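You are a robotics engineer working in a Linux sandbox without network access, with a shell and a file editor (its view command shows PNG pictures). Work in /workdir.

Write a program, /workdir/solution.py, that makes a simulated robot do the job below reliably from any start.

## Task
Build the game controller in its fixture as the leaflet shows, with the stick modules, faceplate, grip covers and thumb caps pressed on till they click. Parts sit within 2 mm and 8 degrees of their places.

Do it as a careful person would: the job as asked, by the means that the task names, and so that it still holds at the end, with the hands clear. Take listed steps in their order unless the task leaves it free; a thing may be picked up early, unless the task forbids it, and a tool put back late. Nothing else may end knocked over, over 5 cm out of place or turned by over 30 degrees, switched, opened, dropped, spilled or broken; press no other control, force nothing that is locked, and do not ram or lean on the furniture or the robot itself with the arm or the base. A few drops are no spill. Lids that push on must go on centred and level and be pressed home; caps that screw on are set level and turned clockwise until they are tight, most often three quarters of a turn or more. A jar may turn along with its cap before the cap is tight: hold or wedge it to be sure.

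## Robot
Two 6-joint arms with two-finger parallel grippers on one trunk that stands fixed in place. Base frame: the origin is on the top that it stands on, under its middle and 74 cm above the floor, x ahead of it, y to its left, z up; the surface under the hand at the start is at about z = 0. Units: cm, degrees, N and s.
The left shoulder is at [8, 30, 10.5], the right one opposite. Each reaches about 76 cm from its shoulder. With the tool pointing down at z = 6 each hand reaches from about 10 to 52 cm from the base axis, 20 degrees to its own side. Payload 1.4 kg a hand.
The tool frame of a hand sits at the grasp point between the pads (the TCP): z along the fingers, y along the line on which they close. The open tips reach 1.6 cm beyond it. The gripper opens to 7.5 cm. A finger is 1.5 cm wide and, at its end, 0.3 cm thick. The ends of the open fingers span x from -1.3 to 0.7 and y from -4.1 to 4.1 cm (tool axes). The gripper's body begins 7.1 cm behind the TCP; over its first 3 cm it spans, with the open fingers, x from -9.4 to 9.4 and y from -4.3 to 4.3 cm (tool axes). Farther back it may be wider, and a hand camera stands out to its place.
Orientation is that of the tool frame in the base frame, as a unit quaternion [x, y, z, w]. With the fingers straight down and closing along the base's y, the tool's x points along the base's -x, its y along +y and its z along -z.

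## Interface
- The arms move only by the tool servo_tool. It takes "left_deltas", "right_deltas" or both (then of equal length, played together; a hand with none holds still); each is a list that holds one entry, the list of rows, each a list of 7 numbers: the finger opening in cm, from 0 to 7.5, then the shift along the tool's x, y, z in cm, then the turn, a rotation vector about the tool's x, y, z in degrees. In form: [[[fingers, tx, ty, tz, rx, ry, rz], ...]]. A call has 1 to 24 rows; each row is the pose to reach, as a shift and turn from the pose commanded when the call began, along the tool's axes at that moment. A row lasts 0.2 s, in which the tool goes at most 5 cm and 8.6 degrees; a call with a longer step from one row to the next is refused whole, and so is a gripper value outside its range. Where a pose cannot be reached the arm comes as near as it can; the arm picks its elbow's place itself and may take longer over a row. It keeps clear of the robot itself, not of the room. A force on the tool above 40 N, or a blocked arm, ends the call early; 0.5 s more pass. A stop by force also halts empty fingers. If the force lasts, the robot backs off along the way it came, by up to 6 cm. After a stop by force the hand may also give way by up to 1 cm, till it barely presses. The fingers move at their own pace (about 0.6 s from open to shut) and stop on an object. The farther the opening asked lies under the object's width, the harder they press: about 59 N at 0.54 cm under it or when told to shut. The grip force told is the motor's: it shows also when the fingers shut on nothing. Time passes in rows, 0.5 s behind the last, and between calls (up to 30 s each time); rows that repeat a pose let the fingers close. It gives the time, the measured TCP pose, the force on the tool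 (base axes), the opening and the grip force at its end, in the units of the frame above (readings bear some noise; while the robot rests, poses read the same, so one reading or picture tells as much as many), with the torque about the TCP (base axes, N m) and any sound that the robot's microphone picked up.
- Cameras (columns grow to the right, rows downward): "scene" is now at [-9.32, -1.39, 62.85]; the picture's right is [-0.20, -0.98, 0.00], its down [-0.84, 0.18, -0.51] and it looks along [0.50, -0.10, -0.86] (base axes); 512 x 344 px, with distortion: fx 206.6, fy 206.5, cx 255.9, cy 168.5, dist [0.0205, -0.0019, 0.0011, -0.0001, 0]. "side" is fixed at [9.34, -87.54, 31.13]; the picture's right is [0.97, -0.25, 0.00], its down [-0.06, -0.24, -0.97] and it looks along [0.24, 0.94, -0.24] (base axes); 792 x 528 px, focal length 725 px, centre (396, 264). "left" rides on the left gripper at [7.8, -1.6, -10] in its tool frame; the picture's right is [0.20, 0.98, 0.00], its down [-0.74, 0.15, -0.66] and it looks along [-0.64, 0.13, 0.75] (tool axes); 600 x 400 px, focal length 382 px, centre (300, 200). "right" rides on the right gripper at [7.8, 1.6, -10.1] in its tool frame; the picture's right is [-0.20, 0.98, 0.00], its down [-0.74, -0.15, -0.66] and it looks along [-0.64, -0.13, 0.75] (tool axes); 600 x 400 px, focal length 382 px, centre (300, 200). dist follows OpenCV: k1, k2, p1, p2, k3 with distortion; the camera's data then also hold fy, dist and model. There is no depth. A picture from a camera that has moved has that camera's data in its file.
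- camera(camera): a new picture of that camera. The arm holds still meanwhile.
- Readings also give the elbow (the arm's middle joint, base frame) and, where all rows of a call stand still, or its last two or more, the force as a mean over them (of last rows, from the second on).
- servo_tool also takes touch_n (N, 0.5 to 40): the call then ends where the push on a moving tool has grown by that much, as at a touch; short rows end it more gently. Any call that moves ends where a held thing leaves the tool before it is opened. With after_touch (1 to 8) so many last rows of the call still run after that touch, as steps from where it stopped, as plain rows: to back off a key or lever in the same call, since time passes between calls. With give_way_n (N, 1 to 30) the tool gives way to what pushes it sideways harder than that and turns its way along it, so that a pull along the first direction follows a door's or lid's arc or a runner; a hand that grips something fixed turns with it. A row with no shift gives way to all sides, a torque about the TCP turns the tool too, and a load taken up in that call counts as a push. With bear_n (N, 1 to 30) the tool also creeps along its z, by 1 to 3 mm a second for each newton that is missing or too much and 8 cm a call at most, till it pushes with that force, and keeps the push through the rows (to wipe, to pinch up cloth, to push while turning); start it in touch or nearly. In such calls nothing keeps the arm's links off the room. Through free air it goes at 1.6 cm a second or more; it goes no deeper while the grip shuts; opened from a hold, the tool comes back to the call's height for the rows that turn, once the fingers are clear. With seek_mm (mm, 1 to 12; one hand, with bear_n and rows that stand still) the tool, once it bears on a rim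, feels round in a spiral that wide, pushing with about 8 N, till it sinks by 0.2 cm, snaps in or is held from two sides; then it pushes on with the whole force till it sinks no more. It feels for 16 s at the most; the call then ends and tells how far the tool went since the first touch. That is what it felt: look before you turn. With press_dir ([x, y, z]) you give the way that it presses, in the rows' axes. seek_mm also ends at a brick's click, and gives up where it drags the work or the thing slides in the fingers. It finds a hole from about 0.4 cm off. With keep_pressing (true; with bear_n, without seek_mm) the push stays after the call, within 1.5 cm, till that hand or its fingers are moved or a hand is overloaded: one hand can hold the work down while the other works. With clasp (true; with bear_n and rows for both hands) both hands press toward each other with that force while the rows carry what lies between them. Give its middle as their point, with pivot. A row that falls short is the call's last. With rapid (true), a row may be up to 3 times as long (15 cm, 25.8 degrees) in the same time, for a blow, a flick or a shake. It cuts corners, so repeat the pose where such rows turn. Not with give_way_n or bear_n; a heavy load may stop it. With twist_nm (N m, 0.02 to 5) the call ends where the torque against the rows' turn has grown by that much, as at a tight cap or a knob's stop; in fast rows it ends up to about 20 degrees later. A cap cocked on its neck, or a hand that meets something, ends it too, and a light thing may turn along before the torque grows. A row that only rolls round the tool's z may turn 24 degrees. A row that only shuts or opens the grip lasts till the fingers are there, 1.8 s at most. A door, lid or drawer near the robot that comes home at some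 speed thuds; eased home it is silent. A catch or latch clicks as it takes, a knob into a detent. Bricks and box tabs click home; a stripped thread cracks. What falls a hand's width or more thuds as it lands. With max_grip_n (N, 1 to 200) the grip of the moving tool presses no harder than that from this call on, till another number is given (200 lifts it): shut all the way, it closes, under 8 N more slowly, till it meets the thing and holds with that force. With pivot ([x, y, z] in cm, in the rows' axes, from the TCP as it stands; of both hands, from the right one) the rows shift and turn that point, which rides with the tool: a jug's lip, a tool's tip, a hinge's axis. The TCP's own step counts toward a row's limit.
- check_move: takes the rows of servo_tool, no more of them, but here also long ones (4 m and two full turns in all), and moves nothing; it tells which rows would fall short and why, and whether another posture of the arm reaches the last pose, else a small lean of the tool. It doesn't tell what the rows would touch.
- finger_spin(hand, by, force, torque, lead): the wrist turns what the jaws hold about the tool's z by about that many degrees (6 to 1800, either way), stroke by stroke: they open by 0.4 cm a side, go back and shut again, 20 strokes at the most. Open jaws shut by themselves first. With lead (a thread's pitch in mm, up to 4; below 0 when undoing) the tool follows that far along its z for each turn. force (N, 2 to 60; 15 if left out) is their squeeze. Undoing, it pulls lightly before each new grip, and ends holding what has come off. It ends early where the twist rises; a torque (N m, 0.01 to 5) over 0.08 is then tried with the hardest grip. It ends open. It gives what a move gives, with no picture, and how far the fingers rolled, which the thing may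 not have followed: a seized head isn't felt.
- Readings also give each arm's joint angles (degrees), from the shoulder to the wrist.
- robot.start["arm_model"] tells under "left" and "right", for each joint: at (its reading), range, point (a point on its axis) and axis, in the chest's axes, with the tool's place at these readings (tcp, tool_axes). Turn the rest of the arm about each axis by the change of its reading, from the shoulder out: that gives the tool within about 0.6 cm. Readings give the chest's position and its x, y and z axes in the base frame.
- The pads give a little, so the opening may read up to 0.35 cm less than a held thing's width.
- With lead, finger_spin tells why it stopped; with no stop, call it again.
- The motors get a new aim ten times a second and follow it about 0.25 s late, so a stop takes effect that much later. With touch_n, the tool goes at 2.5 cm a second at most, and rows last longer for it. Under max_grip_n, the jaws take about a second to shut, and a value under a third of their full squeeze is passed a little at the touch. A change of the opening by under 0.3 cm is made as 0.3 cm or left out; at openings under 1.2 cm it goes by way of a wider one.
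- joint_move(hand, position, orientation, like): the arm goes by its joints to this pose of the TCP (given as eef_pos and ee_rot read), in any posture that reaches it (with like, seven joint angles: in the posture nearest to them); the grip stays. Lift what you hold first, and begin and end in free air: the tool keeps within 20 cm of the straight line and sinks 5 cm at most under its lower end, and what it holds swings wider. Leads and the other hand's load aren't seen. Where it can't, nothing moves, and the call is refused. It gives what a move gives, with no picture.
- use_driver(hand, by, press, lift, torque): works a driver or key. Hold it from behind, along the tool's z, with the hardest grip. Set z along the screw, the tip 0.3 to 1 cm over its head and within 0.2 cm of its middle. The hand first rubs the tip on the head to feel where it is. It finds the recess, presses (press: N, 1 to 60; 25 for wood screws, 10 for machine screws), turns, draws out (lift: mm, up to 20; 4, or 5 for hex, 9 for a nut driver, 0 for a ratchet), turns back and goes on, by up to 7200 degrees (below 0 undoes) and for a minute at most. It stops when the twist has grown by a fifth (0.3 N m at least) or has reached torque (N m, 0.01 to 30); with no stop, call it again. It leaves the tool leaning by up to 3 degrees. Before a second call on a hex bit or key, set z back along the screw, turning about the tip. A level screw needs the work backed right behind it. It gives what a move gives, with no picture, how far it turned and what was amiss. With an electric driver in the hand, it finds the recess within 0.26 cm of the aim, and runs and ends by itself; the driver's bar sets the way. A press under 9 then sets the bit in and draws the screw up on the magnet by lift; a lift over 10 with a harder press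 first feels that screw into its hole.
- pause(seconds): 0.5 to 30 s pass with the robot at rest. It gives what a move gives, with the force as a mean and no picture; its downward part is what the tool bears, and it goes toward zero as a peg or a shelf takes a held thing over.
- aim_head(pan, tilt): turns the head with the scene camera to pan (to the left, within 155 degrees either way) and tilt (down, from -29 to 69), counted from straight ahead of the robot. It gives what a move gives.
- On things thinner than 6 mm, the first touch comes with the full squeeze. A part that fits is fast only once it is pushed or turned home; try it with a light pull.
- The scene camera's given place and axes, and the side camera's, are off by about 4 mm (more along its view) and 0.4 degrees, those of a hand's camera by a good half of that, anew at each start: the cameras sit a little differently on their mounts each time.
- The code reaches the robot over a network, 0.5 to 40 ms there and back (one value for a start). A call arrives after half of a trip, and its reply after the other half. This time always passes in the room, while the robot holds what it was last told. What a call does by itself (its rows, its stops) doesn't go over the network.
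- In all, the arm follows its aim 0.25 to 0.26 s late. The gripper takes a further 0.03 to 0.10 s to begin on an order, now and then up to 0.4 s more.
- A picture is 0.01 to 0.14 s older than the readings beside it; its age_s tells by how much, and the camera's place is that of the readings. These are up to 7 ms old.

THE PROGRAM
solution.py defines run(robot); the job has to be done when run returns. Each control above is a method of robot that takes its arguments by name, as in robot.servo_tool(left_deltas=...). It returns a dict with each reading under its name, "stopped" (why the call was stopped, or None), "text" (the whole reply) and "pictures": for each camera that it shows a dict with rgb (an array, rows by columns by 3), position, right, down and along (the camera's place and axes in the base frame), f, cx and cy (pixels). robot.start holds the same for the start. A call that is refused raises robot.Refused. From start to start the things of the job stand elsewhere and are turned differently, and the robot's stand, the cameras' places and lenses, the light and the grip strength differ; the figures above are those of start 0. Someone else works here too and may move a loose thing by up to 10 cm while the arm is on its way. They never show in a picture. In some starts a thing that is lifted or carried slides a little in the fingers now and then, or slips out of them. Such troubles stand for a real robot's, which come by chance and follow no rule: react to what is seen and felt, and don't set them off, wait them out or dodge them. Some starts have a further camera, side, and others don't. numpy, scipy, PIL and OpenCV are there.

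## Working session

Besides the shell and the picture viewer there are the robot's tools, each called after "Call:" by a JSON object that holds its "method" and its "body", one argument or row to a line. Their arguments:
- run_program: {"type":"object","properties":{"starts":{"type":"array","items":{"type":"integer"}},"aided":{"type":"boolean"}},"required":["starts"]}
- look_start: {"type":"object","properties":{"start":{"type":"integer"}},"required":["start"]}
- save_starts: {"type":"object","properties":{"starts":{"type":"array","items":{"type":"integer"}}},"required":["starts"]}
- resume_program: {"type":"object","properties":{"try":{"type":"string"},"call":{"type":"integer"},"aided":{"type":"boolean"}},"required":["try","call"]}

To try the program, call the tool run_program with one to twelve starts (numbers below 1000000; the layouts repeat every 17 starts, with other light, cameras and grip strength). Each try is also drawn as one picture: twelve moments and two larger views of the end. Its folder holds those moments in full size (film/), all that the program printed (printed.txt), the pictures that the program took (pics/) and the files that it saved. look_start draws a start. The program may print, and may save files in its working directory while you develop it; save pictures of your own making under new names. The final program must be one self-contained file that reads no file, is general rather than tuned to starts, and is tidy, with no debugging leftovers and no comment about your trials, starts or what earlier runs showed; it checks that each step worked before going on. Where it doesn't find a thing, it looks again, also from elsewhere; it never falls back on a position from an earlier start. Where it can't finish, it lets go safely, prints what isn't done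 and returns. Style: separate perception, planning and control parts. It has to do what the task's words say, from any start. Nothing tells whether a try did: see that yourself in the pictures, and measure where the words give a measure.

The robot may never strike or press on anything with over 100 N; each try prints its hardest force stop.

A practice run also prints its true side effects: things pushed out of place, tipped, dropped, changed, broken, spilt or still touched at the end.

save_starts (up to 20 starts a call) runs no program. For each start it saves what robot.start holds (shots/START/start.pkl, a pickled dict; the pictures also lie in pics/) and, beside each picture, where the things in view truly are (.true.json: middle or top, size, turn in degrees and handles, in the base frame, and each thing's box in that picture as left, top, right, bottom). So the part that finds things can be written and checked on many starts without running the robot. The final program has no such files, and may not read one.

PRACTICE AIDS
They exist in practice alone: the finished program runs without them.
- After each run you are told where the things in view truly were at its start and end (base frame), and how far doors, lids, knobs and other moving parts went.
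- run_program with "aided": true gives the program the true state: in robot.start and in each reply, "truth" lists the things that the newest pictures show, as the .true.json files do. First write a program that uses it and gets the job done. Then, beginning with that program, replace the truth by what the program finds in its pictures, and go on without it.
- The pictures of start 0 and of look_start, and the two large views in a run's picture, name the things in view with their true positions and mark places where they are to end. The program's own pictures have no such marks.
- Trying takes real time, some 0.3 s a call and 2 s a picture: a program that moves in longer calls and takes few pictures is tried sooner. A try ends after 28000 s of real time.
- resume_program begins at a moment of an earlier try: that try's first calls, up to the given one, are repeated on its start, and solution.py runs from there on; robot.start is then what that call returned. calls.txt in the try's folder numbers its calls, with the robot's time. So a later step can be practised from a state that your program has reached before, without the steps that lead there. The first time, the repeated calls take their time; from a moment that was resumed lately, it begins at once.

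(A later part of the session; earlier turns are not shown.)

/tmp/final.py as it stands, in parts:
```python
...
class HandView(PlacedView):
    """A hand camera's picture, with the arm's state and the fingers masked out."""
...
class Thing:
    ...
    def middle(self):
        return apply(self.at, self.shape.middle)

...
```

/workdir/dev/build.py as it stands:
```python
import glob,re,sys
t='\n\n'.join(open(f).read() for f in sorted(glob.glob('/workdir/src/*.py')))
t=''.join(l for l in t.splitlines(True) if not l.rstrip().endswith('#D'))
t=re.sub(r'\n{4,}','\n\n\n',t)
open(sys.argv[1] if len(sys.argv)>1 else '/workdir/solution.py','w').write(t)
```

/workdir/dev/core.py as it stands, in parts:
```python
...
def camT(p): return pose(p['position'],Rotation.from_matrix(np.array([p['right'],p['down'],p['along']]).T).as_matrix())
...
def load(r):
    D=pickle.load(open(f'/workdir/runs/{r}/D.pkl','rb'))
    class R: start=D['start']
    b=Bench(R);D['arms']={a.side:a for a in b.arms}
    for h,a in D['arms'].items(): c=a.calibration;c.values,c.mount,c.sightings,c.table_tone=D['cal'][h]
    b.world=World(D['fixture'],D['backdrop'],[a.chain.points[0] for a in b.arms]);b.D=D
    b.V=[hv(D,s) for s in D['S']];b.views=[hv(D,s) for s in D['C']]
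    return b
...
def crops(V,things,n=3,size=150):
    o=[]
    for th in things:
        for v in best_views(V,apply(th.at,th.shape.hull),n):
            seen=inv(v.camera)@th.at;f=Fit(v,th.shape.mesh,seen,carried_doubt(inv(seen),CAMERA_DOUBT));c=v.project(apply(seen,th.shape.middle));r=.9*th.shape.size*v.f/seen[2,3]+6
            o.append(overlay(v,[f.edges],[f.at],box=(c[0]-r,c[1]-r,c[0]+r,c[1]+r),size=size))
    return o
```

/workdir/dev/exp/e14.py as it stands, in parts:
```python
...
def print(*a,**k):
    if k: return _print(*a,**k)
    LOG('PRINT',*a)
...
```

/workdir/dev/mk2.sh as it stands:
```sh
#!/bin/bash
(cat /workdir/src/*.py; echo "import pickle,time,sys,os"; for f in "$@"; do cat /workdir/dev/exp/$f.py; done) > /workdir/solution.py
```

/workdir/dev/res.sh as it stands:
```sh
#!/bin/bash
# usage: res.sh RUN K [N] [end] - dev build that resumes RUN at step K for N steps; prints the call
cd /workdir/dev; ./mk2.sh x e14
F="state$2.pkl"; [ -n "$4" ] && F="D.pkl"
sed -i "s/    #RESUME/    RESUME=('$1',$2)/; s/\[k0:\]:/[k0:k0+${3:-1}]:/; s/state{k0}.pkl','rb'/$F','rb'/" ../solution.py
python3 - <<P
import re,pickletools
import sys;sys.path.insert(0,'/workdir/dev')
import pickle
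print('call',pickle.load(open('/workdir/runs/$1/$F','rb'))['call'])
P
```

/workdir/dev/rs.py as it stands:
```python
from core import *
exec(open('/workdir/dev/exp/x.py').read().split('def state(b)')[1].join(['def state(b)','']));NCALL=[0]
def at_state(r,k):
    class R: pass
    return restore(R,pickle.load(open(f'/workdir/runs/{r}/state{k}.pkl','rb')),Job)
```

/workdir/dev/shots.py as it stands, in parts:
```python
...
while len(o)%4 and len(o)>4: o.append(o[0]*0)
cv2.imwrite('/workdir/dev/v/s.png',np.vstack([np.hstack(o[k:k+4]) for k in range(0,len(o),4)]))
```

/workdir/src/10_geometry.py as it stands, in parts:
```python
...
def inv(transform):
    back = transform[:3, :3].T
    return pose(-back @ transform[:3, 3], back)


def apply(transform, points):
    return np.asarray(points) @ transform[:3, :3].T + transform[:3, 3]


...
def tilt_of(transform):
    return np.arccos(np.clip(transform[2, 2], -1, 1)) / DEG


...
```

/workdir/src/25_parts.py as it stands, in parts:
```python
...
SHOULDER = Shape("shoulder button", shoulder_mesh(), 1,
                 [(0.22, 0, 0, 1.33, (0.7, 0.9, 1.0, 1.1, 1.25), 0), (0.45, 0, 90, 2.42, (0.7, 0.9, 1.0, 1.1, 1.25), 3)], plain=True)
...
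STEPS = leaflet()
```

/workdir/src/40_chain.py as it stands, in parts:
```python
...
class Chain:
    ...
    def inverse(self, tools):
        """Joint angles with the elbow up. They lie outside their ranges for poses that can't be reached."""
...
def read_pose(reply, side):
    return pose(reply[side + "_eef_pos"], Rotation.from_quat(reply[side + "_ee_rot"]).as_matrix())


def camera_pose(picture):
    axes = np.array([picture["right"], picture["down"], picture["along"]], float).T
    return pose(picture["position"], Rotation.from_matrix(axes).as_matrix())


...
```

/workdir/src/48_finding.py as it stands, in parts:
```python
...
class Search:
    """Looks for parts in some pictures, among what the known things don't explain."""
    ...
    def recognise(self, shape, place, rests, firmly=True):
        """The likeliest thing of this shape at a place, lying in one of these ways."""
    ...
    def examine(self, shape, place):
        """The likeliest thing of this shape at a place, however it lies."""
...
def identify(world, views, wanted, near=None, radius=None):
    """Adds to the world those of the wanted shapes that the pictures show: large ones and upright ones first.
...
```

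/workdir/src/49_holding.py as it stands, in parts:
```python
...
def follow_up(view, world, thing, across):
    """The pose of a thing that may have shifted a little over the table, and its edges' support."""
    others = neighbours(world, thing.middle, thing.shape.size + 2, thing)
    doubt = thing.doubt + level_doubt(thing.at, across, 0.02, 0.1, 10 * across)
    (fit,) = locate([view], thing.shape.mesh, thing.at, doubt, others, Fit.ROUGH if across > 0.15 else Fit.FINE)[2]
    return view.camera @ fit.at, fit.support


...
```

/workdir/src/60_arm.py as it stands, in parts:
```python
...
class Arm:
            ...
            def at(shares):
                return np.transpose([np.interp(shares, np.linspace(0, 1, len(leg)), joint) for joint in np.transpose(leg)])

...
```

```bash
cd /workdir; grep -v "trim\|track\|follow" runs/043_start21/log.txt | cut -c1-200 | head -40; cd dev; ./res.sh 042_start17 10 1 end
```

```text
851 ===== 4 shoulder button
906 LOOKED 17 30
930 TROUBLE the left arm has no free way
930 LOOKED 24 1
930 SEARCHED None [array([34.19,  9.63,  2.68])] [(array([ 53.4 , -36.67,   1.14]), 0.39), (array([54.5 , 28.78,  0.79]), 0.38), (array([45.17, 43.74,  1.37]), 0.35), (array([45.14, 41.86,  1.02]), 0.
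939 inspect 0.25 [ 0.48  0.83 -0.74] 7.5
947 inspect 0.36 [ 0.36 -0.74 -0.46] 90.0
955 inspect 0.37 [0.03 0.36 0.25] 21.1
961 inspect 0.32 [-0.24 -2.29 -0.18] 4.7
1016 LOOKED 17 17
1045 LOOKED 25 1
1045 SEARCHED None [array([34.31,  9.24,  2.7 ])] [(array([54.72, 27.03,  0.69]), 0.47), (array([40.58,  1.31,  1.22]), 0.47), (array([54.19, 12.09,  0.79]), 0.44), (array([54.22, 12.13,  0.79]), 0.42
1051 inspect 0.65 [-0.04  0.17  0.03] 89.4
1054 MOVE right 18.7 [34.26  9.41  2.73] pitch 49 w 1.33  3.5 gap 13.1 0 [15.38 -4.97] 0
1064 grip 1.28 1.33 29.4
1065 hold 0.75 [ 0.04  0.01  0.04  0.09 -0.35  0.28]
1087 inspect 0.76 [ 0.02 -0.09 -0.58] 0.1
1088 MOVE left 0.8 [15.19 -4.62  0.8 ] pitch -10 w 1.33  3.5 gap 9.1 0  0
1097 grip 1.28 1.33 28.8
1098 hold 0.67 [-0.02  0.01  0.05  0.16  0.46 -0.31]
1120 LOWERED [-0.01 -0.02 -0.14  1.53  1.1   0.36] 0.71 0.27
1124 CHECK 0.62 0.83 [-0.02  0.   -0.01 -0.09  4.78 -0.54] [0.62 0.58]
1124 ===== 5 circuit board
1130 inspect 0.81 [-0.06 -0.05 -0.13] 0.1
1131 MOVE left 1.6 [42.21 36.63  1.66] pitch 0 w 4.33  6.5 gap 19.6 0  0
1140 grip 4.26 4.33 27.9
1141 hold 0.84 [-0.   -0.01  0.06 -0.04  0.02 -0.06]
1164 LOWERED [-0.03  0.03  0.38  1.09  0.66 -0.05] 1.03 0.13
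1168 CHECK 0.84 0.74 [-0.03  0.04  0.05  0.06  0.25 -0.05] [0.84 0.77]
call 1158
```

Call:
{"method": "resume_program", "body": {
  "try": "042_start17",
  "call": 1158
}}

```text
start 17: the program ran to its end; ended at 1506 s after 33 calls; force stops 0; side effects: none; picture: runs/044_start17/film.png
truly, at the start (base frame, cm): battery pack middle [43.4, -12.3, 0.5], turned -24.0 degrees; main circuit board middle [41.6, 17.2, 1.8], turned -90.0 degrees; rumble motor middle [19.7, 21.7, 0.7], turned 141.0 degrees; shoulder button middle [41.1, 28.2, 1.1], turned -147.0 degrees; rumble motor middle [26.4, 32.1, 0.7], turned 128.0 degrees; shoulder button middle [50.0, 6.1, 0.8], turned 97.0 degrees; yellow face button middle [42.1, -2.3, 0.9], turned -110.0 degrees; red face button middle [20.4, -33.1, 0.9], turned -147.0 degrees; blue face button middle [31.4, -22.1, 1.3], turned 135.0 degrees; green face button middle [30.3, -28.2, 1.3], turned 12.0 degrees; direction pad middle [43.0, -6.2, 1.0], turned 174.0 degrees; centre button middle [45.0, -17.5, 0.8], turned 21.0 degrees; white faceplate middle [40.9, -29.2, 1.5], turned -90.0 degrees; orange stick module middle [46.7, -0.8, 1.1], turned -163.0 degrees; orange thumb cap middle [18.0, -6.2, 0.9], turned 178.0 degrees; left grip cover middle [33.8, 20.7, 1.4], turned 116.0 degrees
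truly, at the end (base frame, cm): battery pack middle [32.6, -6.0, 2.0], turned -91.0 degrees; main circuit board middle [32.9, -6.0, 3.0], turned -90.0 degrees; rumble motor middle [28.7, 0.5, 2.9], turned -90.0 degrees; shoulder button middle [36.2, -10.0, 2.8], turned -90.0 degrees; rumble motor middle [28.7, -12.5, 2.9], turned -90.0 degrees; shoulder button middle [36.2, -2.0, 2.8], turned -90.0 degrees; yellow face button middle [42.1, -2.3, 0.9], turned -110.0 degrees; red face button middle [20.4, -33.1, 0.9], turned -147.0 degrees; blue face button middle [31.4, -22.1, 1.3], turned 135.0 degrees; green face button middle [30.3, -28.2, 1.3], turned 12.0 degrees; direction pad middle [43.0, -6.2, 1.0], turned 174.0 degrees; centre button middle [45.0, -17.5, 0.8], turned 21.0 degrees; white faceplate middle [33.2, -6.0, 3.8], turned -90.0 degrees; orange stick module middle [32.1, -4.0, 3.8], turned -90.0 degrees; orange thumb cap middle [18.0, -6.2, 0.9], turned 178.0 degrees; left grip cover middle [28.4, 0.2, 3.7], turned -91.0 degrees
done
482 315 MB
```

```bash
cd /workdir/dev; cat > _a.py <<'E'
from rs import *
from multiprocessing import Pool
def one(r):
    b=load(r);w=b.world;w.trays=b.D['trays'];s0=pickle.load(open(f'/workdir/runs/{r}/state0.pkl','rb'))
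    left=identify(w,b.V,[s.shape for s in STEPS]);o=[]
    for t in w.loose:
        d=min([np.linalg.norm(t.middle-apply(at,t.shape.middle)) for n,at,_ in s0['loose'] if n==t.shape.name],default=99)
        if d>.4 or tilt_of(t.at)>20: o.append((t.shape.name,t.middle.round(1),round(d,1),round(t.score,2),round(tilt_of(t.at))))
    return r,[s.name for s in left],len(s0['loose']),o
R=[os.path.basename(d) for d in sorted(glob.glob('/workdir/runs/04[02]_*'))]
with Pool(3) as p:
    for o in p.imap(one,R): print(o,flush=True)
E
nproc; timeout 570 python3 _a.py
```

```text
2
('040_start101', ['orange thumb cap'], 18, [])
('040_start75', [], 19, [])
('040_start76', [], 19, [])
('040_start79', [], 19, [])
('040_start87', [], 19, [])
('040_start90', [], 19, [])
('042_start1', [], 19, [])
('042_start17', [], 19, [])
('042_start21', [], 19, [])
('042_start3', [], 19, [])
('042_start6', [], 19, [])
('042_start9', [], 19, [])
```

```bash
cd /workdir; python3 dev/build.py /tmp/final.py; python3 /tmp/unused.py; python3 dev/build.py; cmp /tmp/final.py solution.py; wc solution.py; grep -n "LOG\|SHOW\|pickle\|open(\|#D\|traceback" solution.py; head -40 solution.py; cp solution.py /workdir/dev/final_v1.py; df -h /workdir | tail -1
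```

```text
146 5
  2808  17381 145511 solution.py
"""Builds the game controller in its fixture, part by part in the leaflet's order.

Geometry and The things: the shapes of fingers, fixture and parts, and each part's seat.
Perception: fits these shapes to the pictures, to calibrate the arms, find the parts and check the work.
Planning: chooses viewpoints, routes, arms and grasps, with a detour where a part lies awkwardly.
Control: moves the soft arms finely, and takes, seats and presses the parts.
The job: goes through the steps, and sets things right where one fails.
"""

import re
from contextlib import suppress
from functools import cached_property, lru_cache
from itertools import islice, product

import cv2
import numpy as np
from scipy.optimize import least_squares
from scipy.spatial import ConvexHull, Delaunay
from scipy.spatial.transform import Rotation

# =====================================================================================
# Geometry: rigid transforms and meshes (cm; degrees unless a name says otherwise)
# =====================================================================================

DEG = np.pi / 180


def rot(vector):
    """Rotation matrix of a rotation vector in degrees."""
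    return cv2.Rodrigues(np.asarray(vector, float) * DEG)[0]


def rotvec(matrix):
    return Rotation.from_matrix(matrix).as_rotvec() / DEG


def pose(position=(0, 0, 0), rotation=None):
    result = np.eye(4)
    result[:3, 3] = position
    if rotation is not None:
/dev/vda        252G   26G   56G  32% /
```

Call:
{"method": "run_program", "body": {
  "starts": [1020,1022,1025,1027,1031,1034]
}}

```text
start 1020: the program ran to its end; ended at 1564 s after 1262 calls; force stops 0; side effects: none; picture: runs/045_start1020/film.png
truly, at the start (base frame, cm): battery pack middle [43.4, -12.3, 0.5], turned -24.0 degrees; main circuit board middle [41.6, 17.2, 1.8], turned -90.0 degrees; rumble motor middle [19.7, 21.7, 0.7], turned 141.0 degrees; shoulder button middle [41.1, 28.2, 1.1], turned -147.0 degrees; rumble motor middle [26.4, 32.1, 0.7], turned 128.0 degrees; shoulder button middle [50.0, 6.1, 0.8], turned 97.0 degrees; yellow face button middle [42.1, -2.3, 0.9], turned -110.0 degrees; red face button middle [20.4, -33.1, 0.9], turned -147.0 degrees; blue face button middle [31.4, -22.1, 1.3], turned 135.0 degrees; green face button middle [30.3, -28.2, 1.3], turned 12.0 degrees; direction pad middle [43.0, -6.2, 1.0], turned 174.0 degrees; centre button middle [45.0, -17.5, 0.8], turned 21.0 degrees; white faceplate middle [40.9, -29.2, 1.5], turned -90.0 degrees; orange stick module middle [46.7, -0.8, 1.1], turned -163.0 degrees; orange thumb cap middle [18.0, -6.2, 0.9], turned 178.0 degrees; left grip cover middle [33.8, 20.7, 1.4], turned 116.0 degrees
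truly, at the end (base frame, cm): battery pack middle [32.7, -6.1, 2.0], turned -90.0 degrees; main circuit board middle [32.9, -6.1, 3.0], turned -90.0 degrees; rumble motor middle [28.7, -12.5, 2.9], turned -90.0 degrees; shoulder button middle [36.2, -10.0, 2.8], turned 90.0 degrees; rumble motor middle [28.7, 0.4, 2.9], turned -90.0 degrees; shoulder button middle [36.2, -2.0, 2.8], turned -90.0 degrees; yellow face button middle [34.6, -11.4, 4.4], turned 31.0 degrees; red face button middle [33.4, -12.5, 4.4], turned -3.0 degrees; blue face button middle [32.2, -11.4, 4.4], turned -149.0 degrees; green face button middle [33.4, -10.1, 4.4], turned 32.0 degrees; direction pad middle [33.4, -0.8, 4.5], turned -180.0 degrees; centre button middle [34.5, -6.1, 4.3], turned 90.0 degrees; white faceplate middle [33.2, -6.0, 3.8], turned -90.0 degrees; orange stick module middle [32.0, -4.1, 3.8], turned -90.0 degrees; orange thumb cap middle [32.0, -4.0, 5.0], turned -138.0 degrees; left grip cover middle [28.3, 0.1, 3.7], turned -90.0 degrees
Starting again on the rumble motor: the left arm has no free way
Starting again on the shoulder button: the shoulder button is not seen where it was
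Starting again on the shoulder button: the fingers missed the shoulder button
Starting again on the purple stick module: the purple stick module is not seen where it was
Done: all parts are seated.

start 1022: the program ran to its end; ended at 1388 s after 1179 calls; force stops 0; side effects: none; picture: runs/045_start1022/film.png
truly, at the start (base frame, cm): battery pack middle [13.1, 6.0, 0.5], turned 175.0 degrees; main circuit board middle [41.6, 7.2, 1.8], turned -90.0 degrees; rumble motor middle [19.3, 8.5, 0.7], turned -59.0 degrees; shoulder button middle [17.0, -20.3, 0.8], turned 124.0 degrees; rumble motor middle [41.0, 20.2, 0.7], turned -75.0 degrees; shoulder button middle [48.3, -1.7, 0.8], turned -51.0 degrees; yellow face button middle [43.2, -15.1, 0.9], turned -99.0 degrees; red face button middle [26.2, -47.5, 1.3], turned 12.0 degrees; blue face button middle [15.3, -41.9, 0.9], turned 74.0 degrees; green face button middle [31.2, -42.7, 1.3], turned 89.0 degrees; direction pad middle [46.7, -9.3, 1.0], turned -107.0 degrees; centre button middle [15.9, -51.2, 0.8], turned 99.0 degrees; white faceplate middle [40.9, -39.2, 1.5], turned -90.0 degrees; orange stick module middle [62.1, -1.1, 1.1], turned 152.0 degrees; orange thumb cap middle [20.8, -8.0, 0.9], turned -170.0 degrees; left grip cover middle [26.4, -0.2, 1.4], turned 37.0 degrees
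truly, at the end (base frame, cm): battery pack middle [32.6, -16.0, 2.0], turned 90.0 degrees; main circuit board middle [32.9, -16.1, 3.0], turned -90.0 degrees; rumble motor middle [28.7, -9.6, 2.9], turned -90.0 degrees; shoulder button middle [36.2, -20.1, 2.8], turned -90.0 degrees; rumble motor middle [28.6, -22.5, 2.9], turned -90.0 degrees; shoulder button middle [36.2, -12.1, 2.8], turned -90.0 degrees; yellow face button middle [34.5, -21.4, 4.4], turned 51.0 degrees; red face button middle [33.4, -22.6, 4.4], turned 11.0 degrees; blue face button middle [32.2, -21.3, 4.4], turned 70.0 degrees; green face button middle [33.4, -20.2, 4.4], turned 121.0 degrees; direction pad middle [33.4, -10.8, 4.5], turned -90.0 degrees; centre button middle [34.6, -16.1, 4.3], turned -91.0 degrees; white faceplate middle [33.2, -16.1, 3.8], turned -90.0 degrees; orange stick module middle [32.0, -14.1, 3.8], turned -90.0 degrees; orange thumb cap middle [32.0, -14.0, 5.0], turned -167.0 degrees; left grip cover middle [28.4, -9.8, 3.7], turned -90.0 degrees
Starting again on the blue face button: the right arm has no free way
Done: all parts are seated.

start 1025: the program ran to its end; ended at 1382 s after 1184 calls; force stops 0; side effects: none; picture: runs/045_start1025/film.png
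truly, at the start (base frame, cm): battery pack middle [49.4, -25.3, 0.5], turned 113.0 degrees; main circuit board middle [44.8, 6.1, 1.8], turned -92.0 degrees; rumble motor middle [37.6, 18.5, 0.7], turned -53.0 degrees; shoulder button middle [34.9, 11.6, 1.2], turned 33.0 degrees; rumble motor middle [20.5, -3.4, 0.7], turned -122.0 degrees; shoulder button middle [17.8, -33.5, 0.8], turned -23.0 degrees; yellow face button middle [42.5, -18.0, 0.9], turned -119.0 degrees; red face button middle [37.8, -49.9, 1.3], turned -11.0 degrees; blue face button middle [50.7, -45.6, 1.3], turned -109.0 degrees; green face button middle [45.8, -37.0, 1.3], turned 159.0 degrees; direction pad middle [20.9, -41.0, 1.0], turned -149.0 degrees; centre button middle [50.3, -18.9, 0.8], turned 131.0 degrees; white faceplate middle [16.5, -16.3, 1.1], turned 65.0 degrees; orange stick module middle [15.4, 1.1, 1.1], turned -41.0 degrees; orange thumb cap middle [39.1, -40.6, 1.3], turned 91.0 degrees; left grip cover middle [16.8, 13.4, 1.0], turned 172.0 degrees
truly, at the end (base frame, cm): battery pack middle [32.6, -16.0, 2.0], turned 90.0 degrees; main circuit board middle [32.9, -16.1, 3.0], turned -90.0 degrees; rumble motor middle [28.6, -22.6, 2.9], turned -90.0 degrees; shoulder button middle [36.2, -20.1, 2.8], turned -90.0 degrees; rumble motor middle [28.7, -9.5, 2.9], turned -90.0 degrees; shoulder button middle [36.2, -12.1, 2.8], turned -90.0 degrees; yellow face button middle [34.6, -21.4, 4.4], turned -119.0 degrees; red face button middle [33.4, -22.6, 4.4], turned 46.0 degrees; blue face button middle [32.2, -21.4, 4.4], turned 24.0 degrees; green face button middle [33.4, -20.2, 4.4], turned 174.0 degrees; direction pad middle [33.3, -10.8, 4.5], turned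 -180.0 degrees; centre button middle [34.6, -16.1, 4.3], turned -90.0 degrees; white faceplate middle [33.2, -16.1, 3.8], turned -90.0 degrees; orange stick module middle [32.1, -14.1, 3.8], turned -90.0 degrees; orange thumb cap middle [32.1, -14.0, 5.0], turned 168.0 degrees; left grip cover middle [28.4, -9.9, 3.7], turned -89.0 degrees
Done: all parts are seated.

start 1027: the program ran to its end; ended at 1558 s after 1284 calls; force stops 0; side effects: none; picture: runs/045_start1027/film.png
truly, at the start (base frame, cm): battery pack middle [23.4, 20.1, 0.5], turned -112.0 degrees; main circuit board middle [41.6, 7.2, 1.8], turned -90.0 degrees; rumble motor middle [44.0, -11.4, 0.7], turned 77.0 degrees; shoulder button middle [16.8, -3.0, 0.8], turned 57.0 degrees; rumble motor middle [35.2, 24.4, 0.7], turned 95.0 degrees; shoulder button middle [25.5, 26.2, 0.8], turned 25.0 degrees; yellow face button middle [53.8, -43.4, 0.9], turned -63.0 degrees; red face button middle [15.6, -16.7, 0.9], turned 61.0 degrees; blue face button middle [47.3, -17.7, 0.9], turned -63.0 degrees; green face button middle [29.6, -30.7, 1.3], turned 128.0 degrees; direction pad middle [36.6, -53.0, 1.0], turned -82.0 degrees; centre button middle [16.6, -29.6, 0.8], turned 73.0 degrees; white faceplate middle [40.9, -39.2, 1.5], turned -90.0 degrees; orange stick module middle [19.8, -9.5, 1.1], turned -16.0 degrees; orange thumb cap middle [42.2, -25.0, 0.9], turned -176.0 degrees; left grip cover middle [53.6, 11.6, 1.0], turned 129.0 degrees
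truly, at the end (base frame, cm): battery pack middle [32.7, -16.1, 2.0], turned 89.0 degrees; main circuit board middle [32.9, -16.1, 3.0], turned -91.0 degrees; rumble motor middle [28.8, -9.5, 2.9], turned -91.0 degrees; shoulder button middle [36.3, -12.1, 2.8], turned -91.0 degrees; rumble motor middle [28.6, -22.5, 2.9], turned -91.0 degrees; shoulder button middle [36.2, -20.1, 2.8], turned -91.0 degrees; yellow face button middle [34.5, -21.4, 4.4], turned -34.0 degrees; red face button middle [33.3, -22.6, 4.4], turned 12.0 degrees; blue face button middle [32.1, -21.3, 4.4], turned 27.0 degrees; green face button middle [33.3, -20.2, 4.4], turned 127.0 degrees; direction pad middle [33.5, -10.7, 4.5], turned 90.0 degrees; centre button middle [34.6, -16.1, 4.3], turned -91.0 degrees; white faceplate middle [33.3, -16.1, 3.8], turned -91.0 degrees; orange stick module middle [32.1, -14.0, 3.8], turned -92.0 degrees; orange thumb cap middle [32.1, -13.9, 5.0], turned -57.0 degrees; left grip cover middle [28.5, -9.8, 3.7], turned -91.0 degrees
Starting again on the red face button: the right arm has no free way
Done: all parts are seated.

start 1031: the program ran to its end; ended at 1526 s after 1271 calls; force stops 0; side effects: none; picture: runs/045_start1031/film.png
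truly, at the start (base frame, cm): battery pack middle [30.4, 32.1, 0.9], turned 171.0 degrees; main circuit board middle [41.6, 27.2, 1.8], turned -90.0 degrees; rumble motor middle [16.9, 31.3, 0.7], turned -149.0 degrees; shoulder button middle [16.8, 17.3, 0.8], turned 162.0 degrees; rumble motor middle [15.3, 23.3, 0.7], turned -77.0 degrees; shoulder button middle [27.7, -7.9, 0.8], turned 74.0 degrees; yellow face button middle [12.4, -16.0, 0.9], turned -78.0 degrees; red face button middle [14.0, -24.6, 0.9], turned 28.0 degrees; blue face button middle [26.8, -26.4, 1.3], turned -2.0 degrees; green face button middle [19.9, -22.0, 0.9], turned -120.0 degrees; direction pad middle [10.3, -10.9, 1.0], turned 19.0 degrees; centre button middle [48.4, -25.4, 0.8], turned 138.0 degrees; white faceplate middle [40.0, -18.0, 1.5], turned 83.0 degrees; orange stick module middle [17.3, 9.4, 1.1], turned 36.0 degrees; orange thumb cap middle [52.8, -31.4, 0.9], turned 89.0 degrees; left grip cover middle [56.2, 28.4, 1.0], turned -143.0 degrees
truly, at the end (base frame, cm): battery pack middle [32.7, 4.1, 2.0], turned 90.0 degrees; main circuit board middle [32.9, 4.0, 3.0], turned -90.0 degrees; rumble motor middle [28.7, 10.5, 2.9], turned -90.0 degrees; shoulder button middle [36.2, 8.0, 2.8], turned -90.0 degrees; rumble motor middle [28.7, -2.5, 2.9], turned -90.0 degrees; shoulder button middle [36.2, 0.0, 2.8], turned -90.0 degrees; yellow face button middle [34.6, -1.3, 4.4], turned -137.0 degrees; red face button middle [33.4, -2.5, 4.4], turned 130.0 degrees; blue face button middle [32.2, -1.3, 4.4], turned 87.0 degrees; green face button middle [33.4, -0.1, 4.4], turned 54.0 degrees; direction pad middle [33.4, 9.3, 4.5], turned -90.0 degrees; centre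 button middle [34.6, 4.0, 4.3], turned -90.0 degrees; white faceplate middle [33.2, 4.0, 3.8], turned -90.0 degrees; orange stick module middle [32.0, 6.0, 3.8], turned -89.0 degrees; orange thumb cap middle [32.0, 6.1, 5.0], turned 132.0 degrees; left grip cover middle [28.4, 10.2, 3.7], turned -90.0 degrees
Starting again on the shoulder button: the left arm has no free way
Done: all parts are seated.

start 1034: the program ran to its end; ended at 1461 s after 1223 calls; force stops 0; side effects: none; picture: runs/045_start1034/film.png
truly, at the start (base frame, cm): battery pack middle [17.4, 2.8, 0.5], turned 34.0 degrees; main circuit board middle [41.6, 17.2, 1.8], turned -90.0 degrees; rumble motor middle [26.8, 15.5, 1.1], turned 143.0 degrees; shoulder button middle [34.1, 19.0, 1.2], turned -167.0 degrees; rumble motor middle [49.9, 27.0, 0.7], turned 119.0 degrees; shoulder button middle [49.1, 7.1, 0.8], turned -71.0 degrees; yellow face button middle [12.4, -11.0, 0.9], turned -73.0 degrees; red face button middle [40.4, -42.7, 0.9], turned -158.0 degrees; blue face button middle [47.7, -4.7, 0.9], turned 123.0 degrees; green face button middle [22.7, -10.6, 0.9], turned 63.0 degrees; direction pad middle [22.8, -31.3, 1.0], turned 179.0 degrees; centre button middle [26.2, -29.6, 1.2], turned -76.0 degrees; white faceplate middle [35.8, -30.7, 1.5], turned 55.0 degrees; orange stick module middle [19.4, -3.6, 1.1], turned -164.0 degrees; orange thumb cap middle [23.6, -17.2, 0.9], turned -73.0 degrees; left grip cover middle [47.5, 1.5, 1.0], turned -124.0 degrees
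truly, at the end (base frame, cm): battery pack middle [32.7, -6.0, 2.0], turned -90.0 degrees; main circuit board middle [32.9, -6.0, 3.0], turned -90.0 degrees; rumble motor middle [28.7, -12.5, 2.9], turned -90.0 degrees; shoulder button middle [36.2, -10.0, 2.8], turned -90.0 degrees; shoulder button middle [36.2, -2.0, 2.8], turned -90.0 degrees; yellow face button middle [34.6, -11.3, 4.4], turned 118.0 degrees; red face button middle [33.4, -12.6, 4.4], turned 72.0 degrees; blue face button middle [32.2, -11.4, 4.4], turned 8.0 degrees; green face button middle [33.4, -10.1, 4.4], turned 17.0 degrees; direction pad middle [33.4, -0.8, 4.5], turned -180.0 degrees; centre button middle [34.6, -6.0, 4.3], turned 90.0 degrees; white faceplate middle [33.3, -6.0, 3.8], turned -90.0 degrees; orange stick module middle [32.1, -4.0, 3.8], turned -91.0 degrees; orange thumb cap middle [32.1, -3.9, 5.0], turned -100.0 degrees; left grip cover middle [28.4, 0.2, 3.7], turned -90.0 degrees; purple stick module middle [32.1, -8.2, 3.8], turned -91.0 degrees
Done: all parts are seated.
```

```bash
cd /workdir/runs/045_start1020; ls | head; ls pics | wc -l; ls pics | head -4; head -3 calls.txt | cut -c1-250; grep -n "max_grip" calls.txt | cut -c1-200 | head -30
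```

```text
calls.txt
film
film.png
pics
printed.txt
solution.py
594
000_left.json
000_left.png
000_right.json
000_right.png
1 0.8 s joint_move
2 1.5 s joint_move
3 4.1 s servo_tool
```

```bash
cd /workdir/dev; ./mk2.sh x e14; sed -i 's/\[k0:\]:/[k0:5]:/' ../solution.py
```

```text
(no output)
```

Call:
{"method": "run_program", "body": {
  "starts": [1020]
}}

```text
start 1020: the program ran to its end; ended at 676 s after 498 calls; force stops 0; side effects: none; picture: runs/046_start1020/film.png
truly, at the start (base frame, cm): battery pack middle [43.4, -12.3, 0.5], turned -24.0 degrees; main circuit board middle [41.6, 17.2, 1.8], turned -90.0 degrees; rumble motor middle [19.7, 21.7, 0.7], turned 141.0 degrees; shoulder button middle [41.1, 28.2, 1.1], turned -147.0 degrees; rumble motor middle [26.4, 32.1, 0.7], turned 128.0 degrees; shoulder button middle [50.0, 6.1, 0.8], turned 97.0 degrees; yellow face button middle [42.1, -2.3, 0.9], turned -110.0 degrees; red face button middle [20.4, -33.1, 0.9], turned -147.0 degrees; blue face button middle [31.4, -22.1, 1.3], turned 135.0 degrees; green face button middle [30.3, -28.2, 1.3], turned 12.0 degrees; direction pad middle [43.0, -6.2, 1.0], turned 174.0 degrees; centre button middle [45.0, -17.5, 0.8], turned 21.0 degrees; white faceplate middle [40.9, -29.2, 1.5], turned -90.0 degrees; orange stick module middle [46.7, -0.8, 1.1], turned -163.0 degrees; orange thumb cap middle [18.0, -6.2, 0.9], turned 178.0 degrees; left grip cover middle [33.8, 20.7, 1.4], turned 116.0 degrees
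truly, at the end (base frame, cm): battery pack middle [32.7, -6.1, 2.0], turned -91.0 degrees; main circuit board middle [41.6, 17.2, 1.8], turned -90.0 degrees; rumble motor middle [28.6, -12.5, 2.9], turned -91.0 degrees; shoulder button middle [36.2, -10.2, 2.8], turned -91.0 degrees; rumble motor middle [28.8, 0.5, 2.9], turned -91.0 degrees; shoulder button middle [36.3, -2.2, 2.8], turned -91.0 degrees; yellow face button middle [42.1, -2.3, 0.9], turned -110.0 degrees; red face button middle [20.4, -33.1, 0.9], turned -147.0 degrees; blue face button middle [31.4, -22.1, 1.3], turned 135.0 degrees; green face button middle [30.3, -28.2, 1.3], turned 12.0 degrees; direction pad middle [43.0, -6.2, 1.0], turned 174.0 degrees; centre button middle [45.0, -17.5, 0.8], turned 21.0 degrees; white faceplate middle [40.9, -29.2, 1.5], turned -90.0 degrees; orange stick module middle [46.7, -0.8, 1.1], turned -163.0 degrees; orange thumb cap middle [18.0, -6.2, 0.9], turned 178.0 degrees; left grip cover middle [33.8, 20.7, 1.4], turned 116.0 degrees
done
287 579 MB
```

```bash
cd /workdir; cp dev/final_v1.py solution.py; cd dev; cat ../runs/045_start1020/pics/100_*.json 2>/dev/null | head -3; ls ../runs/045_start1020/pics | sed -n '200,204p'; cat > pv.py <<'E'
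# usage: pv.py RUN x,y,z radius_cm first last  (pictures of a final build that look at a place)
import sys,glob,json,numpy as np,cv2,os
r=sys.argv[1];p=np.array(eval(sys.argv[2]));rad=float(sys.argv[3]);a,b=map(int,sys.argv[4:6]);ims=[]
for f in sorted(glob.glob(f'/workdir/runs/{r}/pics/*.json'),key=lambda f:int(os.path.basename(f).split('_')[0])):
    k=int(os.path.basename(f).split('_')[0])
    if not a<=k<=b or 'scene' in f or 'side' in f: continue
    j=json.load(open(f));d=p-j['position'];z=d@j['along']
    if z<3 or z>28: continue
    u,v=j['cx']+j['f']*(d@j['right'])/z,j['cy']+j['f']*(d@j['down'])/z
    if not(0<u<600 and 0<v<400): continue
    s=300/(2*rad*j['f']/z);im=cv2.warpAffine(cv2.imread(f[:-4]+'png'),np.array([[-s,0,150+s*u],[0,-s,150+s*v]]),(300,300),flags=cv2.INTER_CUBIC)
    im=(255*np.clip(im/200,0,1)**.7).astype(np.uint8);cv2.putText(im,str(k),(4,16),0,.55,(0,255,255),1);ims.append(im)
ims=ims[:25];n=min(5,len(ims));ims+=[0*ims[0]]*(-len(ims)%n)
cv2.imwrite('/workdir/dev/v/s.png',np.vstack([np.hstack(ims[k:k+n]) for k in range(0,len(ims),n)]))
E
cat ../runs/045_start1020/pics/$(ls ../runs/045_start1020/pics | grep json | sed -n 100p); grep -v "trim\|track" ../runs/046_start1020/log.txt | sed -n '/===== 3/,$p' | cut -c1-170
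```

```text
1295_right.png
1302_right.json
1302_right.png
1306_right.json
1306_right.png
{"position": [31.55, -13.76, 19.37], "right": [-0.9966, -0.0591, -0.0575], "down": [-0.0808, 0.8396, 0.5373], "along": [0.0166, 0.54, -0.8415], "f": 381.8, "cx": 300.0, "cy": 200.0, "age_s": 0.039}319 ===== 3 shoulder button
327 inspect 0.87 [ 0.18 -0.02  0.03] 0.1
328 MOVE left 8.6 [50.91  6.18  0.8 ] pitch 20 w 1.33  3.5 gap 20.0 0 [19.62 -0.03] 0
331 follow 0.6 [ 0.27 -0.08 -2.09 -0.5  -0.96 -0.3 ]
337 follow 0.53 [ 0.51 -0.17  0.19 -0.36 -1.   -0.17]
346 grip 1.26 1.33 26.6
347 hold 0.52 [ 0.09  0.01  0.03 -0.1   0.64  0.05]
368 inspect 0.8 [ 0.09 -0.12 -0.05] 0.1
369 MOVE right 1.6 [19.69 -0.2   0.8 ] pitch 0 w 1.33  3.5 gap 7.0 0  0
372 follow 0.75 [ 0.07 -0.01 -2.31 -0.07 -0.14  0.23]
375 follow 0.7 [ 0.1   0.02 -0.08  0.37 -0.2   0.46]
378 grip 1.26 1.33 29.2
379 hold 0.72 [ 0.03 -0.02  0.02 -0.18 -0.33 -0.08]
402 LOWERED [ 0.    0.03 -0.01 -1.12  0.94  1.01] 0.71 0.66
406 CHECK 0.72 0.97 [-0.03  0.   -0.01 -0.23  4.64 -0.13] [0.72 0.66]
406 ===== 4 shoulder button
414 inspect 0.69 [-0.03 -0.01  0.16] 23.9
415 MOVE left 10.9 [41.98 28.36  0.96] pitch -13 w 1.33  3.5 gap 15.3 0 [19.88 -0.03] 0
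418 follow 0.8 [-0.04 -0.09 -2.44 -0.23  0.22 -0.26]
421 follow 0.74 [ 0.09 -0.06 -0.21  0.01  0.05 -0.08]
424 grip 1.26 1.33 28.3
425 hold 0.73 [-0.02  0.    0.02 -0.21 -0.06  0.71]
448 inspect 0.83 [ 0.07 -0.01  0.04] 0.0
449 MOVE right 1.2 [19.56 -0.11  0.8 ] pitch -10 w 1.33  3.5 gap 10.9 0  0
452 follow 0.69 [ 0.08  0.16 -2.16  0.53 -0.08 -0.38]
456 follow 0.68 [ 0.08  0.07 -0.05  0.34 -0.25 -0.2 ]
458 grip 1.26 1.33 28.6
459 hold 0.68 [-0.02 -0.02  0.05 -0.32 -0.16 -0.01]
492 LOWERED [-0.01 -0.01 -0.02 -0.23  0.85  0.74] 0.71 0.59
496 CHECK 0.72 0.98 [-0.03 -0.01 -0.07  0.24  4.5  -0.24] [0.72 0.7 ]
```

```bash
cd /workdir/dev; python3 pv.py 045_start1020 "(41.6,28.2,1.0)" 3.5 330 600; cp v/s.png v/a.png; python3 pv.py 045_start1020 "(50.7,6.1,0.8)" 3.5 300 600
```

```text
(no output)
```

View /workdir/dev/v/a.png

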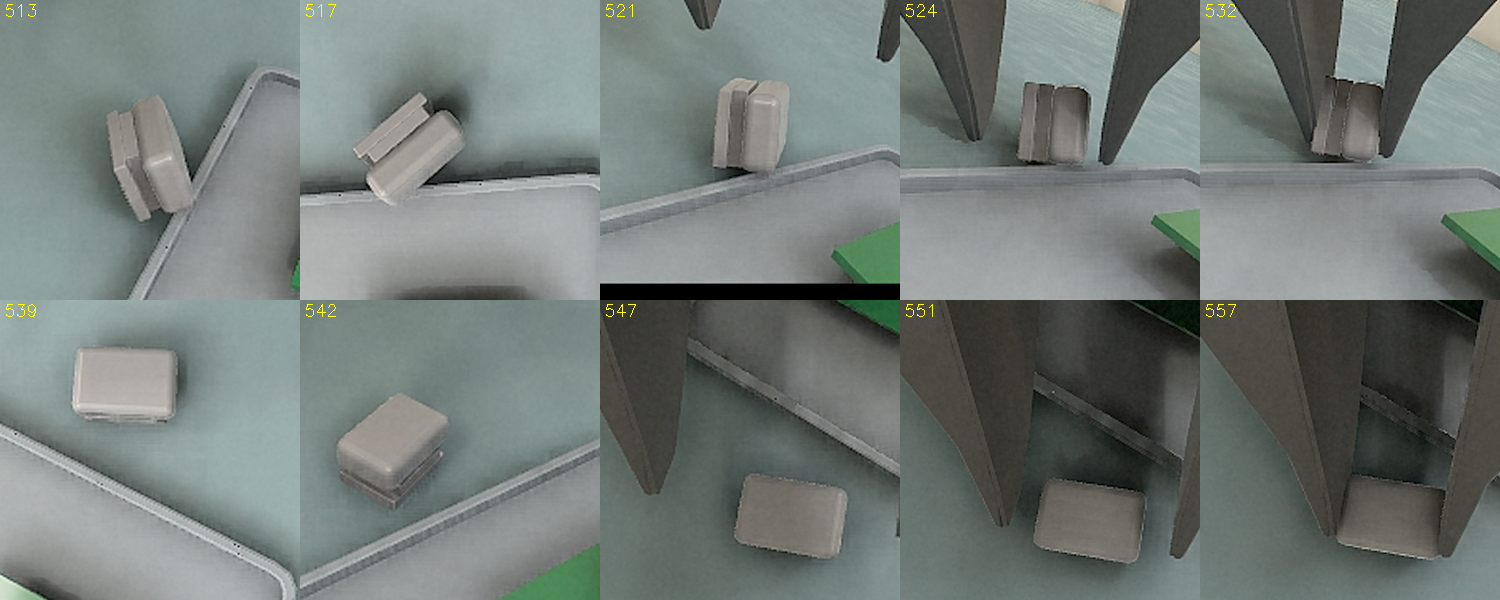

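```bash
cd /workdir; cat src/40_chain.py | sed -n 1,176p | grep -n "def \|class " ; sed -n '/^class HandView/,/^def /p' src/45_eyes.py; sed -n '/def look/,/^$/p' src/60_arm.py; grep -n "strain" src/*.py | head -20; sed -n '/^def pinches\|^class Grasps/,/^class Move\|^class Planner/p' src/55_grasps.py | head -70
```

```text
8:def turns(axis, angles):
14:def bearing(vectors):
19:class Chain:
22:    def __init__(self, model, chest):
37:    def forward(self, q):
51:    def jacobian(self, q, point=None):
57:    def inverse(self, tools):
76:    def joints_of(self, reply, side):
84:def read_pose(reply, side):
88:def camera_pose(picture):
93:def offset_between(start, end):
98:class Calibration:
108:    def __init__(self, chain, mount):
113:    def weight_torques(self, q):
125:    def base(self, values):
129:    def tool(self, q, strain=0.0, values=None):
136:    def camera(self, values=None):
140:    def joints(self, tools, margin=4.0):
146:    def nearest_joints(self, tool):
155:    def learn(self, q, strain, camera, covariance):
160:    def solve(self):
164:        def values_of(x):
169:        def residuals(x):
class HandView(PlacedView):
    """A hand camera's picture, with the arm's state and the fingers masked out."""

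    def __init__(self, picture, calibration, q, strain, width):
        super().__init__(picture)
        self.calibration, self.q, self.strain = calibration, q, strain
        self.fingers = fingers(width if width > 0.05 else -0.22)
        self.place()

    def place(self):
        """Takes over what the calibration knows by now."""
        self.mount, self.table_tone = self.calibration.camera(), self.calibration.table_tone
        self.tool = self.calibration.tool(self.q, self.strain)
        self.camera = self.tool @ self.mount
        covered = Drawing(self, [(self.fingers, inv(self.mount))], (0, 0, self.width, self.height), self.up).face > 0
        covered[BODY_ROW:] = True
        self.hidden = grown(covered, 4)


def measure_mount(views):
    def look(self):
        picture = self.robot.camera(camera=self.side)["pictures"][self.side]
        return HandView(picture, self.calibration, self.q, self.strain(), self.width)

src/40_chain.py:129:    def tool(self, q, strain=0.0, values=None):
src/40_chain.py:130:        """True tool pose at these readings; strain is by how much the aim lies beyond them."""
src/40_chain.py:132:        slack = self.BACKLASH * np.tanh(strain / self.BACKLASH_WIDTH)
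src/40_chain.py:155:    def learn(self, q, strain, camera, covariance):
src/40_chain.py:158:        self.sightings.append((q, strain, inv(camera), whitening))
src/40_chain.py:161:        q, strain, seen, whitening = (np.array(column) for column in zip(*self.sightings))
src/40_chain.py:171:            error = seen @ self.tool(q, strain, values) @ self.camera(values)
src/45_eyes.py:110:    def __init__(self, picture, calibration, q, strain, width):
src/45_eyes.py:112:        self.calibration, self.q, self.strain = calibration, q, strain
src/45_eyes.py:119:        self.tool = self.calibration.tool(self.q, self.strain)
src/60_arm.py:48:        return self.calibration.tool(self.q, self.strain())
src/60_arm.py:50:    def strain(self):
src/60_arm.py:103:        return HandView(picture, self.calibration, self.q, self.strain(), self.width)
src/60_arm.py:106:        """Aims that go through joint waypoints, leading each joint by its friction, and end unstrained."""
src/70_bench.py:109:                calibration.learn(view.q, view.strain, fixture @ inv(fit.at), carried_doubt(fit.at, fit.covariance))
class Grasps:
    """Ways to pinch a shape: tool poses in the part's frame, each with a width and a cost.

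    Loose ones leave it open how the part will sit in the fingers, and will only do for a detour.
    """

    def __init__(self, tools, widths, costs, loose=False):
        self.tools, self.widths, self.costs, self.loose = tools, widths, costs, loose

    def __getitem__(self, chosen):
        return Grasps(self.tools[chosen], self.widths[chosen], self.costs[chosen], self.loose)


@lru_cache(None)
def grasps_of(shape):
    """All the pinches of a shape, at any lean about the closing line, that keep the fingers off the rest of it."""
    body = np.concatenate([shape.mesh.edges[:, 0] * share + shape.mesh.edges[:, 1] * (1 - share) for share in (0, 0.3, 0.5, 0.7)])
    options = []
    for x, y, direction, width, heights, handicap in shape.pinches:
        flips = (0, 180) if len(shape.turns) == 1 else (0,)
        for height, flip, lean, offset in product(heights, flips, LEANS, (0, -0.3, 0.3)):
            turn = rot((0, 0, direction - 90 + flip)) @ rot((0, -lean, 0)) @ DOWN
            tool = pose((x, y, height), turn) @ pose(-PAD_SPOT - (offset, 0, 0))
            along, across, deep = apply(inv(tool), body).T
            back, front, outer = (np.interp(deep, FINGER_SECTIONS[:, 0], FINGER_SECTIONS[:, k]) for k in (1, 2, 4))
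            beside = np.abs(across) - width / 2
            struck = (beside > 0.15) & (beside < outer + 0.8) & (deep < TIP + 0.15) & (along > back - 0.15) & (along < front + 0.15)
            if not struck.any():
                options.append((tool, width, handicap + 2 * (height - heights[0]) + 3 * abs(offset)))
    return Grasps(*map(np.array, zip(*options)))


def loose_grasps(thing):
    """Ways to clamp a thing across its middle as it lies, from whichever side."""
    options = []
    for turn, height in product(attitudes(range(0, 360, 15), (-45, *range(-35, 36, 10), 45)), (0, 0.3)):
        across = (apply(thing.at, thing.shape.hull) - thing.middle) @ turn[:, 1]
        spot = thing.middle + turn[:, 1] * (across.max() + across.min()) / 2 + (0, 0, height)
        options.append((inv(thing.at) @ pose(spot, turn) @ pose(-PAD_SPOT), np.ptp(across), LOOSE_COST + 2 * height))
    grasps = Grasps(*map(np.array, zip(*options)), loose=True)
    return grasps[grasps.widths < OPEN - 1.2]


def handling_costs(arm, space, tools, openings, rise, gap):
    """How awkward it is to come down from a rise to each tool pose; infinite where it can't be done."""
    shape, tools = tools.shape[:-2], tools.reshape(-1, 4, 4)
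    openings = np.broadcast_to(openings, shape).ravel()
    costs, gaps = np.full((2, len(tools)), np.inf)
    left = np.flatnonzero((tools[:, 2, 2] < -np.cos(STEEPEST_LEAN * DEG)) & (np.abs(tools[:, 2, 1]) < 0.5))
    for height in (rise, 0):
        q, reached = arm.calibration.joints(flat(z=height) @ tools[left], 5.0)
        left, q = left[reached], q[reached]
        gaps[left] = np.minimum(gaps[left], space.gaps(q, flat(z=height) @ tools[left], openings[left]))
        left, q = left[gaps[left] > -1.5], q[gaps[left] > -1.5]
    points = carried(tools[left], hand_points(0))
    points += tools[left, None, :3, 1] * openings[left, None, None] * np.repeat([0.5, -0.5], len(FINGER_POINTS))[:, None]
    room, wide_room = (space.over(layer, points) for layer in (space.close, space.near))
    pitch = np.arcsin(-tools[left, 2, 0]) / DEG
    slack, bend = np.minimum(q - arm.chain.low, arm.chain.high - q).min(1), q[:, 2] - arm.chain.low[2]
    body_room = space.over(space.near, carried(tools[left], BODY_POINTS))
    awkward = (((pitch + 8) / 20) ** 2 + (tools[left, 2, 1] / 0.15) ** 2 + np.maximum(15 - slack, 0) / 5
               + np.maximum(0.3 - room, 0) * 4 + 0.5 * (wide_room < 0) + np.maximum(3 - body_room, 0) / 2
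               + np.maximum(4.5 - gaps[left], 0) + np.maximum(20 - bend, 0) / 4)
    costs[left] = np.where(room > gap, awkward, np.inf)
    return costs.reshape(shape)


def pick_costs(arm, space, places, grasps):
    """Costs, by place and grasp, of taking a part there, and the openings with which to come down."""
    tools = places[:, None] @ grasps.tools
```

```bash
cd /workdir/dev; sed -n 57,92p ../src/40_chain.py; cat > fp.py <<'E'
# replay pictures of a final-build run with a dev run's calibration of the same start
from rs import *
def fview(b,run,k,width=7.5):
    f=glob.glob(f'/workdir/runs/{run}/pics/{k:03d}_*.json')[0];j=json.load(open(f));side=f.split('_')[-1][:-5]
    a=next(a for a in b.arms if a.side==side);st=b.robot.start
    nominal=inv(read_pose(st,side))@camera_pose(st['pictures'][side])
    q=a.chain.inverse(camT(j)@inv(nominal));q=q[0] if isinstance(q,tuple) else q
    return HandView(dict(j,rgb=cv2.imread(f[:-4]+'png')[...,::-1].copy()),a.calibration,q,0.,width)
E
cat > _a.py <<'E'
from fp import *
b=at_state('046_start1020',4);w=b.world;th=next(t for t in w.loose if t.shape is SHOULDER)
V=[fview(b,'045_start1020',k) for k in(513,517)]
S=Search(w,V,th,th.middle,1.0)
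for t in (S.recognise(SHOULDER,th.middle,SHOULDER.rests),S.recognise(SHOULDER,th.middle,SHOULDER.tumbles,False)): print(t.middle,t.score,t.at[2,:3],tilt_of(t.at))
t=S.examine(SHOULDER,th.middle);th.at,th.doubt=t.at,t.doubt;ims=crops(V,[t],2,300)
for k,ac,wd in((521,.4,4.5),(524,.1,3.5),(532,.1,1.5)):
    v=fview(b,'045_start1020',k,wd);th.at,s=follow_up(v,w,th,ac);print(k,s,th.at[2,:3],(inv(v.tool)@th.at)[1,:3]);ims+=crops([v],[th],1,300)
cv2.imwrite('v/s.png',np.hstack([i[:299,:299] for i in ims]))
E
python3 _a.py
```

```text
    def inverse(self, tools):
        """Joint angles with the elbow up. They lie outside their ranges for poses that can't be reached."""
        motion = tools @ inv(self.tool)
        wrist = motion[..., :3, :3] @ self.wrist + motion[..., :3, 3] - self.points[0]
        base = np.arctan2(wrist[..., 1], wrist[..., 0]) / DEG * self.axes[0, 2]
        back = turns(self.axes[0], -base)
        wrist, turn = (back @ wrist[..., None])[..., 0] + self.points[0], back @ motion[..., :3, :3]
        pointing = turn @ self.axes[5]
        swing = np.arcsin(np.clip(pointing[..., 1] * np.cross(self.axes[4], self.axes[5])[1], -1, 1)) / DEG
        pitch = wrap(bearing(pointing) - bearing(self.axes[5]))
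        rest = turns(self.axes[4], -swing) @ turns(self.axes[1], -pitch) @ turn @ self.axes[4]
        roll = np.arctan2(rest @ np.cross(self.axes[5], self.axes[4]), rest @ self.axes[4]) / DEG
        reach = wrist - turns(self.axes[1], pitch) @ (self.wrist - self.points[3]) - self.points[1]
        a, b, c = np.hypot(*self.upper[::2]), np.hypot(*self.lower[::2]), np.hypot(reach[..., 0], reach[..., 2])
        bend = np.arccos(np.clip((c ** 2 - a ** 2 - b ** 2) / (2 * a * b), -1, 1))
        shoulder = bearing(reach) - np.arctan2(b * np.sin(bend), a + b * np.cos(bend)) / DEG - bearing(self.upper)
        elbow = bend / DEG + self.straight
        return self.zero + np.stack([base, shoulder, elbow, pitch - shoulder - elbow, swing, roll], -1)

    def joints_of(self, reply, side):
        """Joint angles that agree with both the rounded joint readings and the finer pose readings."""
        q = np.array(reply[side + "_joint angles"], float)[JOINTS]
        jacobian, weight = self.jacobian(q), np.repeat([0.012, 0.06], 3) ** -2.0
        error = offset_between(self.forward(q)[0], read_pose(reply, side))
        return q + np.linalg.solve((jacobian.T * weight) @ jacobian + np.eye(6) / 0.03 ** 2, (jacobian.T * weight) @ error)


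def read_pose(reply, side):
    return pose(reply[side + "_eef_pos"], Rotation.from_quat(reply[side + "_ee_rot"]).as_matrix())


def camera_pose(picture):
    axes = np.array([picture["right"], picture["down"], picture["along"]], float).T
    return pose(picture["position"], Rotation.from_matrix(axes).as_matrix())


[41.922 28.426  1.116] 0.7508754641712642 [ 0.272  0.962 -0.001] 90.03122314156616
[41.939 28.476  1.044] 0.7907963849802633 [ 0.325 -0.138  0.936] 20.682015225899136
521 0.39536626815199843 [0.273 0.962 0.   ] [-1.     0.011 -0.02 ]
524 0.3220691158475949 [ 0.275  0.961 -0.   ] [-1.     0.01  -0.005]
532 0.19504646930590339 [ 0.275  0.962 -0.   ] [-1.    -0.006  0.008]
```

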